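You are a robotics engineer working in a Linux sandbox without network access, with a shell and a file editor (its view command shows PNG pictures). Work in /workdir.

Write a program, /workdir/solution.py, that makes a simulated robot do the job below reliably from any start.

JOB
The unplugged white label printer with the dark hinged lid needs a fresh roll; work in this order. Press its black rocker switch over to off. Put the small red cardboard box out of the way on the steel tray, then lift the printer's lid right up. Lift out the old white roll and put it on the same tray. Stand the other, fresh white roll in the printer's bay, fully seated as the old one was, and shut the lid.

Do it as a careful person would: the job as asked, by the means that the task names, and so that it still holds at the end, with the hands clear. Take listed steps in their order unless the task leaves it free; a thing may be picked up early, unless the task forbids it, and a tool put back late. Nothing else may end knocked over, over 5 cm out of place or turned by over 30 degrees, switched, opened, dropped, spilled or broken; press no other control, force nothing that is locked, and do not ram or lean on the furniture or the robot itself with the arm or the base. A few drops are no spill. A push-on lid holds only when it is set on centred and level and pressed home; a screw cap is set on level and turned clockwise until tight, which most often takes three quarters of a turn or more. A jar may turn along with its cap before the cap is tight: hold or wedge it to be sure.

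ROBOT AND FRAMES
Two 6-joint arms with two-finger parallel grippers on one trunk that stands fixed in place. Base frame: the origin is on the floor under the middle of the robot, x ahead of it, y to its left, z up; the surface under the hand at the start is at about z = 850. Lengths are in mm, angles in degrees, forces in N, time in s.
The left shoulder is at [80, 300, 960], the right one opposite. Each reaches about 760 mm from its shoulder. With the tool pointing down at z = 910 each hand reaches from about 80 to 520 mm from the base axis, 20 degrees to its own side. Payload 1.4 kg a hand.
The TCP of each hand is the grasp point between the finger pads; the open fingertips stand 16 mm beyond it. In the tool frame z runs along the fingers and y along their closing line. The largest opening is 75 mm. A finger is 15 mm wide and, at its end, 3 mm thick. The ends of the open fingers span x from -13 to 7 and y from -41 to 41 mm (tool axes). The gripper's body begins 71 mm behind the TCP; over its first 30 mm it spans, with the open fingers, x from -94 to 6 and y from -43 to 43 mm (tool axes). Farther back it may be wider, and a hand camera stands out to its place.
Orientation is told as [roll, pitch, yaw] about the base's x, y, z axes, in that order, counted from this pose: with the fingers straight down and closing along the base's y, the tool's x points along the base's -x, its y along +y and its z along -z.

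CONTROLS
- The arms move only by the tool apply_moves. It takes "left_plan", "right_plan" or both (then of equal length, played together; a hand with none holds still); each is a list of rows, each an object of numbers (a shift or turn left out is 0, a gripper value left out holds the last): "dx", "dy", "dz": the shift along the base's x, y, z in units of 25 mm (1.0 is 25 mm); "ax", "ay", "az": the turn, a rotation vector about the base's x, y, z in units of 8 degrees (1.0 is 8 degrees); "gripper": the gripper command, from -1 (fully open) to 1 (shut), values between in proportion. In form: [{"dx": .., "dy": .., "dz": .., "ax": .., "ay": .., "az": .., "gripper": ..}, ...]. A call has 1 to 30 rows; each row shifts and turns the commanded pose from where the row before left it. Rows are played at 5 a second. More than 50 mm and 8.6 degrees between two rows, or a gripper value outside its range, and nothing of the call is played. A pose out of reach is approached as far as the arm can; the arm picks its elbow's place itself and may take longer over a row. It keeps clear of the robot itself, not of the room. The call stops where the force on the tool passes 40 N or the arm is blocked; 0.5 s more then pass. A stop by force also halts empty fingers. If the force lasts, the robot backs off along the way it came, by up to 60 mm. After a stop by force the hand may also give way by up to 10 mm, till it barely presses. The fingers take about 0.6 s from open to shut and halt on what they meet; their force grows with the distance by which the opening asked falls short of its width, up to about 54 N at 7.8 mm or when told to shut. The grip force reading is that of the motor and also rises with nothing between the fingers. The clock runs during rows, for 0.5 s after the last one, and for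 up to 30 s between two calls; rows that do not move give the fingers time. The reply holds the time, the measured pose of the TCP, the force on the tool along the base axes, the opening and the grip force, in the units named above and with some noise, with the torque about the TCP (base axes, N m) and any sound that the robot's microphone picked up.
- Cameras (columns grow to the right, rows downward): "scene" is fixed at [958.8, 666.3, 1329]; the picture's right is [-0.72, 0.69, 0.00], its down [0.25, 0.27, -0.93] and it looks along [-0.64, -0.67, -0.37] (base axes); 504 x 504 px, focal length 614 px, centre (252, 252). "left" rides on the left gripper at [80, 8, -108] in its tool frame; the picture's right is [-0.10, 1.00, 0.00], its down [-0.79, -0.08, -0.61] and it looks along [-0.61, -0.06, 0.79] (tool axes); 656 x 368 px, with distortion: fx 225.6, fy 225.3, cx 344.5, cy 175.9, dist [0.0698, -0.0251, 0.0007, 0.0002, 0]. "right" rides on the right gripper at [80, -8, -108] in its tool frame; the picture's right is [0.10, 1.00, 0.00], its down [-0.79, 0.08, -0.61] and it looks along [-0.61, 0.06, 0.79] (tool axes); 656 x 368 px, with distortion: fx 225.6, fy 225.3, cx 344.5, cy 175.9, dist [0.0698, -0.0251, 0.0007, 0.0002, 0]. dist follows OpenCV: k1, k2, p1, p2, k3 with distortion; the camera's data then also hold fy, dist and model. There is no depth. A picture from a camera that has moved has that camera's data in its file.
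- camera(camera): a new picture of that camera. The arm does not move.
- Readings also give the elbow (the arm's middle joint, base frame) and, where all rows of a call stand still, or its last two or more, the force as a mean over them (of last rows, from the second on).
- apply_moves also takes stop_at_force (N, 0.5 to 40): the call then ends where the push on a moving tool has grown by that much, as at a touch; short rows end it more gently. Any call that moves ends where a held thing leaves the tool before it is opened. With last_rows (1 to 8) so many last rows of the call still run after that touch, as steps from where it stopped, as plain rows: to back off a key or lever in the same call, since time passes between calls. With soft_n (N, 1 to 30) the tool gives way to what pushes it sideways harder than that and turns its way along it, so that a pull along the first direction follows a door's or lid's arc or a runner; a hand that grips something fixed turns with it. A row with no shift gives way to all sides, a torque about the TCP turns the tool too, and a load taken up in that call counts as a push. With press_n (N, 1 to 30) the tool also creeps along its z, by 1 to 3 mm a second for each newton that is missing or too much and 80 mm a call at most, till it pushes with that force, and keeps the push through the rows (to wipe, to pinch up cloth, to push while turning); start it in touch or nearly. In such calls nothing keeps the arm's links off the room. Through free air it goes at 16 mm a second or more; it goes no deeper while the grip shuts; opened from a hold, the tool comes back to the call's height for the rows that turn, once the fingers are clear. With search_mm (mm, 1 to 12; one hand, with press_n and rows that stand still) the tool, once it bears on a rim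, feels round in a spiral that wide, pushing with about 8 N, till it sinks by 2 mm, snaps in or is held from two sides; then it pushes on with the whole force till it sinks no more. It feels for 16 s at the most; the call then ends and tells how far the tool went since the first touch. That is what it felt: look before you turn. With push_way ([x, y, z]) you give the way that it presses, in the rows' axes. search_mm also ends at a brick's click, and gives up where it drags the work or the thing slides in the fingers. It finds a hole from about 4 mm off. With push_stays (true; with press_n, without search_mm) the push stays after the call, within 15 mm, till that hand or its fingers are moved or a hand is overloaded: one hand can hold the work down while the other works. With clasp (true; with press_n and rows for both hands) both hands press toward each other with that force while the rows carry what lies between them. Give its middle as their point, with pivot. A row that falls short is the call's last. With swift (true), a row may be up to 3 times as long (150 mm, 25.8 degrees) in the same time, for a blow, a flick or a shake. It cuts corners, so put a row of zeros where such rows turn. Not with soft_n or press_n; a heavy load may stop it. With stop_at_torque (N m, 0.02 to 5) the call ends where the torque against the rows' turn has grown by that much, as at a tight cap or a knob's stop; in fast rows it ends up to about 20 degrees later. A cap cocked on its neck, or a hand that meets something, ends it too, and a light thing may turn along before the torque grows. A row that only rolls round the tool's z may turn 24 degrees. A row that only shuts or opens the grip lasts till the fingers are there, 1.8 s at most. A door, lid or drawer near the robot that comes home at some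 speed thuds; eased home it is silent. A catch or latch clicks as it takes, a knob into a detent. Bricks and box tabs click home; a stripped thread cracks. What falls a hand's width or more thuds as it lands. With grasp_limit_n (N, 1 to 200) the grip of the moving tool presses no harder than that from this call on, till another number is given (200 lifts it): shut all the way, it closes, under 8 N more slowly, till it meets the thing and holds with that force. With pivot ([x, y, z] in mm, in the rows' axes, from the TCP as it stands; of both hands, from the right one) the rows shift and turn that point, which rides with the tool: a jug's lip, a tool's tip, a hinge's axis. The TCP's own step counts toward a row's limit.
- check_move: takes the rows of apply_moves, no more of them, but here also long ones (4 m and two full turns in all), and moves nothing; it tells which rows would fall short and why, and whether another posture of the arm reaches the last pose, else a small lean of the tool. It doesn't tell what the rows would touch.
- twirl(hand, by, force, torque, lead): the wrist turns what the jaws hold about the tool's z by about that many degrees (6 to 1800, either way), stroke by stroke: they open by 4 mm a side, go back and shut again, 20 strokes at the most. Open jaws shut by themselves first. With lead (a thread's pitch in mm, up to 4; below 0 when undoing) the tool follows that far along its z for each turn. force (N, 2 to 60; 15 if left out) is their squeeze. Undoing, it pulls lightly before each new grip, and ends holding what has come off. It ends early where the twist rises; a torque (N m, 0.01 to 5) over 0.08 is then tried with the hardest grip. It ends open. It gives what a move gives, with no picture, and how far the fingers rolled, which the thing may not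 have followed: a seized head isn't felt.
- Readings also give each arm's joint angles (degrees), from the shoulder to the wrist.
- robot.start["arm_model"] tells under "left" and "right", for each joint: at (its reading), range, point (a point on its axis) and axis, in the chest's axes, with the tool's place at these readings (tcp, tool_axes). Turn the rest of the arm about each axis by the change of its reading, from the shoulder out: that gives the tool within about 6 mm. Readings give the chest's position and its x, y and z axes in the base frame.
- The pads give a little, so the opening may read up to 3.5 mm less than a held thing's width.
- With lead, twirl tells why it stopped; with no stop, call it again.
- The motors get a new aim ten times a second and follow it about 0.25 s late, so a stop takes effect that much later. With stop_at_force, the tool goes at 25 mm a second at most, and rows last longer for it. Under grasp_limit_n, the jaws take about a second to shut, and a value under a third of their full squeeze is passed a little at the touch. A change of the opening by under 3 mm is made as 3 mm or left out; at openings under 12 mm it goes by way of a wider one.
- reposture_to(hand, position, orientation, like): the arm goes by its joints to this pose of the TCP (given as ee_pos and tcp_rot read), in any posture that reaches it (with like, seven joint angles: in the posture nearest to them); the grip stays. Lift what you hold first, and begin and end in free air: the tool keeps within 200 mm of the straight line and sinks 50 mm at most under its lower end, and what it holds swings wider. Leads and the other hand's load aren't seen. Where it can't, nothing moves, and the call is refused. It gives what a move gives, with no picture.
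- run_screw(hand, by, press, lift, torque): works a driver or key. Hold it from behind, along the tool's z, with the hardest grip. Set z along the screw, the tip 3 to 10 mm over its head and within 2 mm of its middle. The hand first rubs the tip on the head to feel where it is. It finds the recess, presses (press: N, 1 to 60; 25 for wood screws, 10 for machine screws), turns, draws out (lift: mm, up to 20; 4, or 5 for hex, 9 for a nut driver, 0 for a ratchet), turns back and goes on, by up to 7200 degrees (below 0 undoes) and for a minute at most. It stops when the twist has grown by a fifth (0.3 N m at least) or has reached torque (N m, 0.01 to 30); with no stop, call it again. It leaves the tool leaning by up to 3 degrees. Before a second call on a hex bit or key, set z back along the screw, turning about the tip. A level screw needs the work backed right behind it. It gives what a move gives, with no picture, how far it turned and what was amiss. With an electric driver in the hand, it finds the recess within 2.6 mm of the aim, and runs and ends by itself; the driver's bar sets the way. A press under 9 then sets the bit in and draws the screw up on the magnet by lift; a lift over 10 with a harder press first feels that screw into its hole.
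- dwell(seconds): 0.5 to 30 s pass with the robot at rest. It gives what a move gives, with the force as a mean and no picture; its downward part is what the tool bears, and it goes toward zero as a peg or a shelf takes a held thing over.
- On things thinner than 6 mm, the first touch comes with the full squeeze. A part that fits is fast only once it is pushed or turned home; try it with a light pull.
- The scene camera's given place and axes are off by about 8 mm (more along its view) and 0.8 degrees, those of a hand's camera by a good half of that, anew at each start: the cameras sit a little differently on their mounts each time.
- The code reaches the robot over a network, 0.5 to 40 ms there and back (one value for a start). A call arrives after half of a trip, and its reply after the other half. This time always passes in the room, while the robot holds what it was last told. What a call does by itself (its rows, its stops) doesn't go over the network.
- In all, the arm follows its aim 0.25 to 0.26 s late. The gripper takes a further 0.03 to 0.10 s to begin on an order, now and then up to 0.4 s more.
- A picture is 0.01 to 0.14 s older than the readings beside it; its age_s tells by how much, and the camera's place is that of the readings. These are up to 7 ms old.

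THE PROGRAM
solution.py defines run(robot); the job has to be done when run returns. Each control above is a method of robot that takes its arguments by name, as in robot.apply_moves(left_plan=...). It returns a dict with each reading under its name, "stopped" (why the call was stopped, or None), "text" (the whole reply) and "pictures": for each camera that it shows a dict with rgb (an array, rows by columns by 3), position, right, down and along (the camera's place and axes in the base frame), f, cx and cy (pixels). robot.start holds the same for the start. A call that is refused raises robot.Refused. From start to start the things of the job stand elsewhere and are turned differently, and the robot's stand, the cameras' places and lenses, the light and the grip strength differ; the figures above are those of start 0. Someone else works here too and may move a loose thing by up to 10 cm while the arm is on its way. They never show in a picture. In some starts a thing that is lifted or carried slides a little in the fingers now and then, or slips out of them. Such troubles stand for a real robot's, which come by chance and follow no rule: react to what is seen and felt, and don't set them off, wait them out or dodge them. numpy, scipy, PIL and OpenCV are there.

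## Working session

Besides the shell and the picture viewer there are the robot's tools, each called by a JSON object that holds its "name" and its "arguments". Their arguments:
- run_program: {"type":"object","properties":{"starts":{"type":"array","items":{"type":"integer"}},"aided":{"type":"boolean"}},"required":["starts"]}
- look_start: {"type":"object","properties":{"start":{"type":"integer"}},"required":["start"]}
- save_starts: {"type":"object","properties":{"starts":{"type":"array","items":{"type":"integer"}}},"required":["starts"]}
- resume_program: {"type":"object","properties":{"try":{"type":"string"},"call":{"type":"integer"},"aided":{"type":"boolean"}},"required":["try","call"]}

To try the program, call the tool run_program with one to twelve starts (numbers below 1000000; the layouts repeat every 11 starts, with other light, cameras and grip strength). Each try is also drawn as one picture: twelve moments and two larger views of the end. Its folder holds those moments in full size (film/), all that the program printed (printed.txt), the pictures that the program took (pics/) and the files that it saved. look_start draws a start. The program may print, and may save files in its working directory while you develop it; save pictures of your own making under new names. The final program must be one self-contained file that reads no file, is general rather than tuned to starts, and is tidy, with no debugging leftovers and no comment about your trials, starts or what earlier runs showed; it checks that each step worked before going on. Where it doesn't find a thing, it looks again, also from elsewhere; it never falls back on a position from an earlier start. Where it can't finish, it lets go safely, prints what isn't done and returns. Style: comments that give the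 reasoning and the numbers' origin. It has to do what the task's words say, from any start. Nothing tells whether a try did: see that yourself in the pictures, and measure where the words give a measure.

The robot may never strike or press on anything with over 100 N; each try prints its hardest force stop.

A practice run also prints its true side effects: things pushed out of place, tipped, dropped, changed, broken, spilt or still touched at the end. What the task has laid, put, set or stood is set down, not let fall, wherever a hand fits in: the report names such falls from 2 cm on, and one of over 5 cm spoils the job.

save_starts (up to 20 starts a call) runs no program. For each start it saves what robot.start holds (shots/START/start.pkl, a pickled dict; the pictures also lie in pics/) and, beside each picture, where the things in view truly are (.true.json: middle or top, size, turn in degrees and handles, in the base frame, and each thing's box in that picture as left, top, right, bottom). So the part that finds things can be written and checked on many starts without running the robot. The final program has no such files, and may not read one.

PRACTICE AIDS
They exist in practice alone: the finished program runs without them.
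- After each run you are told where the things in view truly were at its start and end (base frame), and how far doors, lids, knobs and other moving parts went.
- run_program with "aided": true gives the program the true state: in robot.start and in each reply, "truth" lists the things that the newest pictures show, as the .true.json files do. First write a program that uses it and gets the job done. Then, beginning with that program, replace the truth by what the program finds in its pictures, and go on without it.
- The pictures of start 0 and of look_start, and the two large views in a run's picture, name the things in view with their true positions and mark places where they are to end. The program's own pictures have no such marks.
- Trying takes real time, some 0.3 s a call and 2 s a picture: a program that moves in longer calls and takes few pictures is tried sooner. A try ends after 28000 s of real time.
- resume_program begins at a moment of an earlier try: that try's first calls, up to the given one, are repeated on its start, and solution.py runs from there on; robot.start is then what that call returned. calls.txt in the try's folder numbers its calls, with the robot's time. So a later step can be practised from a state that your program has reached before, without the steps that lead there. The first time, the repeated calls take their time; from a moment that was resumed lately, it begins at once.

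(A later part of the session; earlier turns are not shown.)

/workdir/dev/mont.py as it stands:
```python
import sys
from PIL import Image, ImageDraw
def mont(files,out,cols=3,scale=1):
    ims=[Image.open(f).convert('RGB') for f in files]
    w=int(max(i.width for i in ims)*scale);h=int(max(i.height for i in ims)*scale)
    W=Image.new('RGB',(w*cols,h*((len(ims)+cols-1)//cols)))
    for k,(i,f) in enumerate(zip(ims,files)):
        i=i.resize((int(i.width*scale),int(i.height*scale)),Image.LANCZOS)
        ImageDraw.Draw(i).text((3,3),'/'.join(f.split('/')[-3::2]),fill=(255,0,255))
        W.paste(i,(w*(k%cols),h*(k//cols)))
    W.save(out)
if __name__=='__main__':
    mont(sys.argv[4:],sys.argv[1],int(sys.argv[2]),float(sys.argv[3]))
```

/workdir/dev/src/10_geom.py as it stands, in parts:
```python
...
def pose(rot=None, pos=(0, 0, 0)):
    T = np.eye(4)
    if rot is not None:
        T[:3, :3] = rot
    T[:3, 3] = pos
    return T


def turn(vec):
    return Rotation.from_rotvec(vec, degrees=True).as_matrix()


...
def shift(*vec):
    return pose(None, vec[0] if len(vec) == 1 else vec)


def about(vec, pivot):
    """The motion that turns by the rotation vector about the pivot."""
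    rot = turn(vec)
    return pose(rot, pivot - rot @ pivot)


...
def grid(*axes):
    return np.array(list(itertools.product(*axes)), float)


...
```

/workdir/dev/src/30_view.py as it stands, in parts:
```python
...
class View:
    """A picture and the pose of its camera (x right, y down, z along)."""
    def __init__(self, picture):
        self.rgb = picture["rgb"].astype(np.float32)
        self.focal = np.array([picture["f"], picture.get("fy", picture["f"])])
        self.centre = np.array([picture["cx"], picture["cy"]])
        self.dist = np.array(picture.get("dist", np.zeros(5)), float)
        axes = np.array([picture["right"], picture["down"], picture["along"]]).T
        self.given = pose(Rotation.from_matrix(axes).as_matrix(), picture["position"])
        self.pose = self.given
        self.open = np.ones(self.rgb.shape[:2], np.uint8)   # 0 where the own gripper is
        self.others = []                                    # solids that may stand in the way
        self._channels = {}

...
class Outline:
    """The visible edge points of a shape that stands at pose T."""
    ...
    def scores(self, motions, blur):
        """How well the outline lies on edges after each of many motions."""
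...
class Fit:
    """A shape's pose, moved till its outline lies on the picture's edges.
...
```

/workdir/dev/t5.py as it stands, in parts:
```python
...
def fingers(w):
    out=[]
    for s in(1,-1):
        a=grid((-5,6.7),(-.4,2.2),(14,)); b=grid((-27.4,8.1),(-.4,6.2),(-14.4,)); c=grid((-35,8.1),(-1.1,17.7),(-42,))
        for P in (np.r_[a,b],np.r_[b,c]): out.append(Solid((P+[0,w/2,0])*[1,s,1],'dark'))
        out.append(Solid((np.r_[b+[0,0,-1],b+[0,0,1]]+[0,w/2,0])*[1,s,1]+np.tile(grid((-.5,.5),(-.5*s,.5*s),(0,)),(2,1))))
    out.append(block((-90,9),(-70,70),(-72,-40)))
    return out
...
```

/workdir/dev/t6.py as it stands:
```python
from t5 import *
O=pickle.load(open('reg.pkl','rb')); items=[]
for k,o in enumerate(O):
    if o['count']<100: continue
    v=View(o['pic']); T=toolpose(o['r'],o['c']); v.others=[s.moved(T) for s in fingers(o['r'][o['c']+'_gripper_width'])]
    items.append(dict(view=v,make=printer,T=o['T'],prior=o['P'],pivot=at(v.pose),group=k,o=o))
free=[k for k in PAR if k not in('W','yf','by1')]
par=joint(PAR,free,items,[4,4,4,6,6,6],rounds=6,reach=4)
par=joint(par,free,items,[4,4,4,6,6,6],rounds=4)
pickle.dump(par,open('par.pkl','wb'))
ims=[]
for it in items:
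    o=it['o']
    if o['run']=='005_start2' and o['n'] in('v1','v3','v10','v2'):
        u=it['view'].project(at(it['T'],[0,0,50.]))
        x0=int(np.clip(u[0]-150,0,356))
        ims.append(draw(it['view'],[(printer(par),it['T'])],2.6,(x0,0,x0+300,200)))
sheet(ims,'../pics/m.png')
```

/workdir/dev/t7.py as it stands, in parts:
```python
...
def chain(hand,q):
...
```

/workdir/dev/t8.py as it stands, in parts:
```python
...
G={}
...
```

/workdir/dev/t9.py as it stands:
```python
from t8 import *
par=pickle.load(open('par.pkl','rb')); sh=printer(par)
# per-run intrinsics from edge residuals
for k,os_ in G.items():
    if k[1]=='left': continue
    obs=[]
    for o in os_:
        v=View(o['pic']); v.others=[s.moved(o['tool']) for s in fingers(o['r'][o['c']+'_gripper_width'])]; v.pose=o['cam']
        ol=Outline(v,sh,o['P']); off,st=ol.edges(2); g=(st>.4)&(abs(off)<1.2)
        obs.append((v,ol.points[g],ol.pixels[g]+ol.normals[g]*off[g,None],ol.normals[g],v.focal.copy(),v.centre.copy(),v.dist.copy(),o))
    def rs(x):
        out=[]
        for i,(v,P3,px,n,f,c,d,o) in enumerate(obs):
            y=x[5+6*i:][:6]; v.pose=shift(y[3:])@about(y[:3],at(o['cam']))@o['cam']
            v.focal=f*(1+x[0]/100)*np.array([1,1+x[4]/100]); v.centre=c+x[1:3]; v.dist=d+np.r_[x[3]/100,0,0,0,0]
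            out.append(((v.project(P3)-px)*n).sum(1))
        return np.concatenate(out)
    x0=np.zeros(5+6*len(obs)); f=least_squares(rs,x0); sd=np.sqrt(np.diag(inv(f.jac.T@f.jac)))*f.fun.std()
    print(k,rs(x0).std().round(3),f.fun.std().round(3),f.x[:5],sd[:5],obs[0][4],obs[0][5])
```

```bash
cd /workdir/dev && sed -i 's/self.centre = np.array(\[picture\["cx"\], picture\["cy"\]\])/self.centre = np.array([picture["cx"], picture["cy"]]) - 0.5   # pixel centres are whole numbers here/' src/30_view.py && python3 t6.py | tail -2 && python3 t7.py >/dev/null && python3 t9.py && cat > t10.py <<'E'
from t8 import *
def mount(os_):
    Ms=[]
    for o in os_[:6]:
        v=View(o['pic']); v.pose=inv(o['tool'])@v.given; w=o['r'][o['c']+'_gripper_width']; w=75 if w>74 else w
        sh=fingers(w); ol=Outline(v,sh,np.eye(4)); a=np.arange(-12,12.1,1.5); M=np.array([shift(g) for g in grid(a,a,a)])
        f=Fit(v,sh,M[ol.scores(M,2).argmax()],[.4,.4,.4,4,4,4],at(v.pose),np.eye(4))
        d=gap(v.pose,inv(f.pose)@v.pose); Ms.append(np.r_[d[0],d[1],f.match,w])
    return np.array(Ms)
def res2(x,os_):
    out=[]
    for o in os_:
        q=o['q']
        T0=chain(o['c'],q)[0]; T=chain(o['c'],q+x[:6]+x[12:18]*o['tau']+x[24:30]*o['dir']+x[30:36]*(q-os_[0]['q'])/100)[0]
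        M=inv(o['tool'])@o['given']
        cam=shift(x[18:21])@about(x[21:24],np.array([60,-300,960.]))@T@inv(T0)@o['tool']@shift(x[6:9])@M@pose(turn(x[9:12]))
        d,w=gap(o['cam'],cam); Lh=np.linalg.cholesky(o['info']+1e-6*np.eye(6)).T
        out.append(Lh@np.r_[w,d])
    return np.array(out)
if __name__=='__main__':
  for k,os_ in G.items():
    if k[1]=='left': continue
    print(k); print(mount(os_)[:3]); prev=os_[0]['q']
    for o in os_: o['dir']=np.sign(o['q']-prev); prev=o['q']
    for mode in('','s','b','d','g','sb','sd','sbd','sbdg'):
        e=lambda c:1 if c in mode else 1e-4
        sig=np.r_[[2.]*6,[4]*3,[.4]*3,np.array([1e-3,.5,.5,1.5,1.5,1.5])*e('s'),np.r_[[4]*3,[1]*3]*e('b'),np.ones(6)*.5*e('d'),np.ones(6)*2*e('g')]
        f=least_squares(lambda x:np.r_[res2(x,os_).ravel(),x/sig],np.zeros(36),x_scale=sig); x=f.x
        r=res2(f.x,os_)
        print(' ',mode,'rms',np.sqrt((r**2).mean()).round(2),'dq',x[:6],'mt',x[6:9],*[v for c,v in zip('sbdg',x[12:].reshape(4,6)) if c in mode])
E
python3 t10.py
```

```text
{'zn': 20.6, 'zb': 17.0, 'yk': -48.4, 'zt': 56.2, 'lx0': -50.8, 'lx1': 14.9, 'ls0': 35.3, 'ls1': 53.3, 'lh': 0.8, 'sx0': 32.6, 'sx1': 53.4, 'ss0': 8.6, 'ss1': 39.8, 'sh': -0.1, 'stx': 12.4, 'sty': -45.7, 'hx': 40.0, 'hy0': -7.0, 'hy1': 12.2, 'hz': 72.4, 'bx': 40.0, 'by0': 16.1, 'by1': 95.5, 'kx0': -3.1, 'kx1': 20.1, 'ks0': 10.4, 'ks1': 21.7, 'kh0': 1.2, 'kh1': 4.9, 'W': 60.0, 'yf': -105.0, 'yb': 105.0, 'rx0': 36.9, 'rx1': 50.5, 'rs0': 12.4, 'rs1': 35.0, 'rh': 8.7}
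{'zn': 0.7, 'zb': 0.7, 'yk': 0.13, 'zt': 0.69, 'lx0': 0.07, 'lx1': 0.1, 'ls0': 0.08, 'ls1': 0.08, 'lh': 0.08, 'sx0': 0.08, 'sx1': 0.27, 'ss0': 0.12, 'ss1': 0.11, 'sh': 0.33, 'stx': 0.05, 'sty': 0.08, 'hx': 0.06, 'hy0': 0.06, 'hy1': 0.09, 'hz': 0.7, 'bx': 0.06, 'by0': 0.12, 'kx0': 0.11, 'kx1': 0.14, 'ks0': 0.09, 'ks1': 0.09, 'kh0': 0.11, 'kh1': 0.13, 'yb': 0.13, 'rx0': 1.7, 'rx1': 0.19, 'rs0': 0.45, 'rs1': 0.34, 'rh': 0.17}
('005_start1', 'right') 0.316 0.305 [-0.91 -0.15 -0.02 -0.26  0.16] [0.11 0.13 0.38 0.06 0.1 ] [225.6 225.3] [344.  175.4]
('005_start2', 'right') 0.328 0.311 [-0.94 -0.04  0.08 -0.23  0.01] [0.11 0.13 0.31 0.07 0.09] [225.6 225.3] [344.  175.4]
('005_start4', 'right') 0.316 0.306 [-0.72 -0.23  0.09 -0.23  0.01] [0.11 0.13 0.33 0.06 0.09] [225.6 225.3] [344.  175.4]
('004_start3', 'right') 0.331 0.321 [-0.1  -0.1   1.66 -0.32 -0.15] [0.15 0.17 0.41 0.06 0.11] [225.6 225.3] [344.  175.4]
('005_start1', 'right')
[[-2.81 -0.06 -4.02  0.11 -0.   -0.04  0.97 75.  ]
 [-2.59 -0.7  -3.96  0.13 -0.04 -0.03  0.93 75.  ]
 [-4.33 -0.67 -1.72  0.22 -0.    0.03  0.94 26.5 ]]
   rms 2.63 dq [-0.74 -0.34  0.65 -0.08 -0.52  2.78] mt [-2.38  0.65 -7.14]
  s rms 2.44 dq [-0.67  0.14  0.08  0.19 -0.44  2.76] mt [-1.55  0.5  -7.02] [-0.   -0.02  0.01  0.11 -0.24 -1.92]
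  b rms 2.39 dq [-0.31  0.47  0.32  0.18 -0.29  3.14] mt [-2.3  -0.59 -7.05] [ 0.02 -1.49 -3.43 -0.02 -1.07 -0.08]
  d rms 1.8 dq [-0.6   0.45 -0.16  0.48 -0.42  2.76] mt [-1.6   0.93 -9.17] [-0.14 -0.02 -0.02 -0.03 -0.02  0.03]
  g rms 2.09 dq [-0.94  0.08 -0.12  0.55 -0.45  2.77] mt [-0.75  0.9  -7.61] [1.2  0.22 0.6  0.42 1.48 0.05]
  sb rms 1.95 dq [-0.45  2.68 -0.41 -0.07 -0.38  2.98] mt [-1.03  0.09 -4.24] [ 0.   -0.09 -0.08  0.58 -0.16 -0.92] [-5.49 -2.64 -0.43  0.38 -1.54 -0.11]
  sd rms 1.54 dq [-0.51  0.54 -0.91  0.85 -0.29  2.79] mt [-0.6   0.88 -7.52] [-0.   -0.02  0.07  0.13  0.94 -2.16] [-0.15  0.   -0.02 -0.05 -0.01 -0.02]
  sbd rms 1.17 dq [-0.07  1.46 -1.2   1.07 -0.15  3.19] mt [-0.61  0.04 -7.58] [-0.   -0.03  0.02  0.17  0.58 -1.44] [-0.86 -3.13 -3.99  0.1  -0.91 -0.02] [-0.15 -0.   -0.01 -0.03 -0.01 -0.02]
  sbdg rms 1.09 dq [-0.05  0.74 -0.93  1.13 -0.17  3.24] mt [-0.49  0.23 -6.45] [-0.    0.09 -0.06  0.27  2.45 -0.93] [-1.57 -3.66 -2.7   0.1  -0.97 -0.01] [-0.14 -0.01 -0.01 -0.02 -0.03 -0.05] [-0.03 -1.32  0.52  0.35  1.59  0.15]
('005_start2', 'right')
[[ 8.92 -1.9   5.52 -0.05  0.28  0.07  0.99 75.  ]
 [ 8.16 -1.48  5.01 -0.08  0.2   0.07  1.   75.  ]
 [ 5.75 -0.99  7.04  0.03  0.2   0.07  0.92 26.6 ]]
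   rms 5.61 dq [ 0.48  0.32 -0.6  -0.    0.08 -0.43] mt [12.06 -4.71  2.99]
  s rms 3.72 dq [ 0.03 -2.73  2.63 -1.82 -0.42 -0.48] mt [ 7.45 -3.6   3.27] [-0.    0.15 -0.09 -0.13  0.4   0.05]
  b rms 2.52 dq [-0.57  0.79  0.52 -2.13 -0.36 -0.97] mt [ 7.44 -3.42  4.26] [-10.37   4.56   0.76   0.15  -1.04  -0.14]
  d rms 5.12 dq [ 0.71  1.07 -1.26  0.21  0.32 -0.23] mt [12.2  -4.74 -0.43] [-0.11 -0.01 -0.01  0.01  0.13 -0.09]
  g rms 2.63 dq [-0.25 -2.34  1.73 -1.19 -0.2  -0.66] mt [ 9.04 -3.03  5.86] [ 2.89  3.17  0.73  0.    0.84 -0.3 ]
  sb rms 1.99 dq [-0.69  2.36 -0.84 -2.24 -0.32 -1.09] mt [ 7.26 -3.19  4.8 ] [-0.   -0.06 -0.02  0.55 -1.02 -3.03] [-16.09   4.76   0.89   0.19  -1.14  -0.17]
  sd rms 2.53 dq [ 0.42 -2.23  2.09 -1.15 -0.05 -0.25] mt [ 8.55 -4.14  2.66] [-0.    0.13 -0.12 -0.06  2.44 -0.28] [-0.2  -0.01  0.01  0.02 -0.   -0.13]
  sbd rms 1.41 dq [-0.36  1.38 -0.86 -1.51 -0.17 -0.77] mt [ 7.67 -3.86  3.39] [-0.   -0.01 -0.    0.32  0.05 -2.21] [-12.53   3.68  -0.65  -0.03  -0.78  -0.09] [-0.13 -0.    0.01  0.01 -0.05  0.02]
  sbdg rms 1.21 dq [-0.4  -0.08 -0.24 -1.12 -0.13 -0.73] mt [ 8.38 -3.2   3.68] [ 0.    0.15 -0.1   0.48  1.37 -0.85] [-10.74   3.79   0.18   0.03  -0.67  -0.1 ] [-0.13 -0.    0.01  0.01 -0.05 -0.02] [ 0.64 -1.19  0.83  0.79  1.26  0.24]
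('005_start4', 'right')
[[ 4.15 -1.13  1.39 -0.13  0.19  0.1   0.95 75.  ]
 [ 4.13 -1.05  1.64 -0.18  0.16  0.09  0.93 75.  ]
 [ 2.33 -0.82  3.78 -0.04  0.14  0.06  0.94 25.8 ]]
   rms 2.7 dq [-0.85 -0.49  0.79 -0.5  -1.14  1.86] mt [ 4.41 -0.27 -0.57]
  s rms 2.63 dq [-0.89 -0.72  0.78 -0.63 -1.18  1.86] mt [ 3.77 -0.1  -0.62] [ 0.    0.02  0.01  0.16 -0.19 -2.55]
  b rms 2.47 dq [-0.54  0.23  0.6  -0.58 -1.09  2.23] mt [ 4.13 -1.18 -0.41] [-1.39 -1.35 -0.71 -0.3  -0.73 -0.14]
  d rms 2.1 dq [-0.68  0.16  0.14 -0.1  -1.02  1.97] mt [ 4.5  -0.46 -2.66] [-0.12 -0.02 -0.02 -0.02 -0.03 -0.04]
  g rms 2.08 dq [-1.04 -0.43  0.32 -0.01 -1.03  2.05] mt [ 5.   -0.22 -1.04] [1.74 0.86 0.69 0.29 1.63 0.18]
  sb rms 1.97 dq [-0.62  2.25 -0.78 -0.75 -1.03  2.18] mt [ 4.2  -1.15  0.73] [-0.   -0.07 -0.02  0.56 -0.79 -2.56] [-7.46 -1.57 -0.12 -0.1  -1.13 -0.16]
  sd rms 1.98 dq [-0.72 -0.45  0.15 -0.14 -1.09  2.01] mt [ 4.15 -0.19 -0.93] [ 0.    0.02  0.04  0.17  1.09 -2.88] [-0.14  0.   -0.01 -0.02 -0.04 -0.05]
  sbd rms 1.31 dq [-0.29  1.45 -1.09  0.02 -1.01  2.39] mt [ 4.11 -1.12 -0.8 ] [-0.   -0.02  0.03  0.34  0.17 -1.95] [-4.23 -3.37 -2.6  -0.25 -0.95 -0.07] [-0.13  0.   -0.01 -0.04 -0.07 -0.03]
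  sbdg rms 1.07 dq [-0.39  0.43 -0.38  0.27 -0.99  2.39] mt [ 5.05 -0.52 -0.18] [-0.    0.03 -0.01  0.53  0.77 -0.44] [-1.36 -2.77 -0.76 -0.25 -0.73 -0.1 ] [-0.13  0.01 -0.   -0.03 -0.09 -0.04] [1.01 0.57 0.74 0.85 0.76 0.26]
('004_start3', 'right')
[[-3.08  0.12  0.38  0.19  0.08 -0.08  1.   75.  ]
 [-2.47  0.32  0.27  0.16  0.04 -0.09  0.88 75.  ]
 [-1.19  0.03 -1.14  0.03 -0.02  0.01  0.58  0.  ]]
   rms 3.15 dq [-1.36  1.47 -0.68  1.9  -2.39 -2.05] mt [-8.07  1.93 -5.94]
  s rms 2.58 dq [-1.29  2.92 -2.66  2.32 -1.79 -2.06] mt [-3.64  2.42 -2.43] [-0.   -0.12  0.12  0.58 -1.09 -0.04]
  b rms 2.06 dq [-0.85  1.1  -0.42  2.65 -1.48 -1.72] mt [-4.42 -0.78 -3.85] [ 5.06  2.5  -5.75 -0.54 -1.06 -0.21]
  d rms 2.45 dq [-1.26  1.85 -1.57  2.63 -2.33 -1.92] mt [-7.06  1.94 -5.34] [-0.1  -0.06 -0.   -0.06 -0.11  0.12]
  g rms 2.24 dq [-0.88  3.06 -2.37  2.5  -1.55 -1.98] mt [-3.41  0.59 -6.82] [-1.09 -2.44  0.05  0.05  1.4  -1.1 ]
  sb rms 1.85 dq [-0.71  2.59 -3.63  3.22 -1.2  -1.62] mt [-3.57 -1.49 -0.92] [-0.   -0.04  0.48 -0.34  0.99 -0.01] [ 4.14  1.86 -4.93 -0.02 -2.02 -0.18]
  sd rms 1.82 dq [-1.12  3.18 -1.82  2.17 -1.57 -1.96] mt [-2.38  2.15 -1.82] [ 0.   -0.13 -0.09  1.13 -1.77 -0.06] [-0.14  0.05  0.06  0.03 -0.13  0.07]
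  sbd rms 0.75 dq [-0.29  1.86 -0.98  3.07 -1.04 -1.27] mt [-1.24 -0.63 -0.26] [ 0.   -0.02  0.02  0.11  1.05 -0.03] [ 7.23 -0.94 -3.25 -0.17 -1.55 -0.07] [-0.13 -0.07  0.01  0.01 -0.01 -0.03]
  sbdg rms 0.66 dq [-0.36  1.01 -1.46  2.31 -0.98 -1.38] mt [-0.62  0.27  0.42] [-0.    0.09  0.15  0.73  0.89 -0.03] [ 5.73 -1.32  0.23 -0.17 -1.19 -0.09] [-0.14 -0.02  0.01  0.03 -0.04  0.04] [ 0.1  -0.92  0.88  1.38  0.84 -0.7 ]
```

```bash
cd /workdir/dev && python3 - <<'E'
from lib import *
for i in sorted(map(int,os.listdir('../shots')))[:32:3]:
    s=pickle.load(open(f'../shots/{i}/start.pkl','rb'))
    print(i,s['chest position'],s['left_ee_pos'],s['right_ee_pos'],s['arm_model']['left']['point'][0],s['arm_model']['right']['point'][1])
print([k for k in s], s['chest axes'],[k for k in s['pictures']['left']]); print(s['text'][:900])
print(s['arm_model']['left']['range'],s['arm_model']['right']['range'])
E
python3 mont.py ../pics/m.png 3 1 ../runs/005_start2/film/*0[4-9]*.png 2>&1 | tail -1; ls ../runs/005_start2/film
```

```text
0 [-0.1, 0.0, 960.1] [306.1, 302.6, 884.5] [398.2, -301.5, 883.9] [60.0, 300.0, -40.9] [80.0, -300.1, 0.0]
3 [0.1, -0.1, 960.0] [398.0, 302.8, 885.9] [398.8, -302.9, 884.4] [60.0, 300.0, -40.9] [80.0, -300.1, 0.0]
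6 [0.1, 0.1, 960.0] [398.9, 299.7, 883.9] [396.0, -297.7, 884.0] [60.0, 300.0, -40.9] [80.0, -299.9, 0.0]
9 [-0.1, 0.1, 960.1] [397.9, 301.0, 885.1] [397.5, -297.7, 884.2] [60.0, 300.0, -40.9] [80.0, -299.9, 0.0]
12 [-0.1, -0.0, 960.0] [305.0, 302.3, 887.9] [397.0, -302.7, 884.2] [60.0, 300.0, -40.9] [80.0, -300.1, 0.0]
15 [0.0, 0.0, 960.0] [397.6, 298.8, 885.2] [397.5, -300.3, 884.4] [60.0, 300.0, -40.9] [80.0, -300.1, 0.0]
18 [0.1, -0.1, 960.0] [397.6, 300.4, 885.4] [396.7, -302.0, 884.2] [60.0, 300.0, -40.9] [80.0, -300.1, 0.0]
21 [-0.0, -0.0, 960.1] [305.8, 299.8, 884.9] [396.8, -301.3, 884.6] [60.0, 300.0, -40.9] [80.0, -300.0, 0.0]
24 [0.0, 0.1, 960.1] [394.6, 300.1, 890.1] [396.7, -302.9, 884.3] [60.0, 300.0, -40.9] [80.0, -300.1, 0.0]
27 [0.1, -0.0, 959.9] [305.9, 301.5, 885.2] [398.1, -302.7, 884.7] [60.0, 300.0, -40.9] [80.0, -300.1, 0.0]
55 [0.0, 0.0, 960.0] [305.8, 298.3, 884.5] [397.5, -303.2, 883.9] [60.0, 300.0, -40.9] [80.0, -300.1, 0.0]
['stopped', 'text', 'time', 'left_ee_pos', 'left_tcp_rot', 'left_contact_force', 'left_ft_torque', 'left_gripper_width', 'left_finger_force', 'left_joint angles', 'left_elbow', 'right_ee_pos', 'right_tcp_rot', 'right_contact_force', 'right_ft_torque', 'right_gripper_width', 'right_finger_force', 'right_joint angles', 'right_elbow', 'chest position', 'chest axes', 'pictures', 'arm_model'] [[1.0, 0.0, 0.0], [0.0, 1.0, 0.0], [0.0, 0.0, 1.0]] ['position', 'right', 'down', 'along', 'f', 'cx', 'cy', 'fy', 'dist', 'model', 'age_s', 'rgb']
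time: 0.0
left_ee_pos: [305.8, 298.3, 884.5]
left_tcp_rot: [-0.3, -0.1, -0.4]
left_contact_force: [-0.1, -0.6, -0.3]
left_ft_torque: [0.0, 0.01, -0.03]
left_gripper_width: 74.9
left_finger_force: 0.1
left_joint angles: [0.2, 8.0, 0.0, 118.3, 53.6, 89.7, -0.2]
left_elbow: [117.2, 299.8, 1221.1]
right_ee_pos: [397.5, -303.2, 883.9]
right_tcp_rot: [-0.4, -0.2, -0.1]
right_contact_force: [0.7, -0.9, 0.1]
right_ft_torque: [-0.02, -0.02, 0.0]
right_gripper_width: 74.9
right_finger_force: 0.1
right_joint angles: [-0.3, 26.8, 0.0, 93.5, 59.5, 90.4, -0.2]
right_elbow: [199.0, -301.0, 1196.0]
chest position: [0.0, 0.0, 960.0]
chest axes: [[1.0, 0.0, 0.0], [0.0, 1.0, 0.0], [0.0, 0.0, 1.0]]
[[-148.0, 173.0], [-88.0, 118.0], [0.0, 0.0], [2.0, 175.0], [-88.0, 88.0], [2.0, 178.0], [-118.0, 118.0]] [[-148.0, 173.0], [-88.0, 118.0], [0.0, 0.0], [2.0, 175.0], [-88.0, 88.0], [2.0, 178.0], [-118.0, 118.0]]
00_0s.png
01_9s.png
02_23s.png
03_35s.png
04_45s.png
05_55s.png
06_70s.png
07_82s.png
08_95s.png
09_106s.png
10_122s.png
11_129s.png
```

```bash
cd /workdir/dev && python3 mont.py ../pics/m.png 2 1 ../runs/005_start2/film/02_23s.png ../runs/005_start2/film/03_35s.png ../runs/005_start2/film/04_45s.png ../runs/005_start2/film/11_129s.png; python3 -c "
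import cv2;print(cv2.imread('../pics/m.png').shape)"
```

```text
(800, 1280, 3)
```

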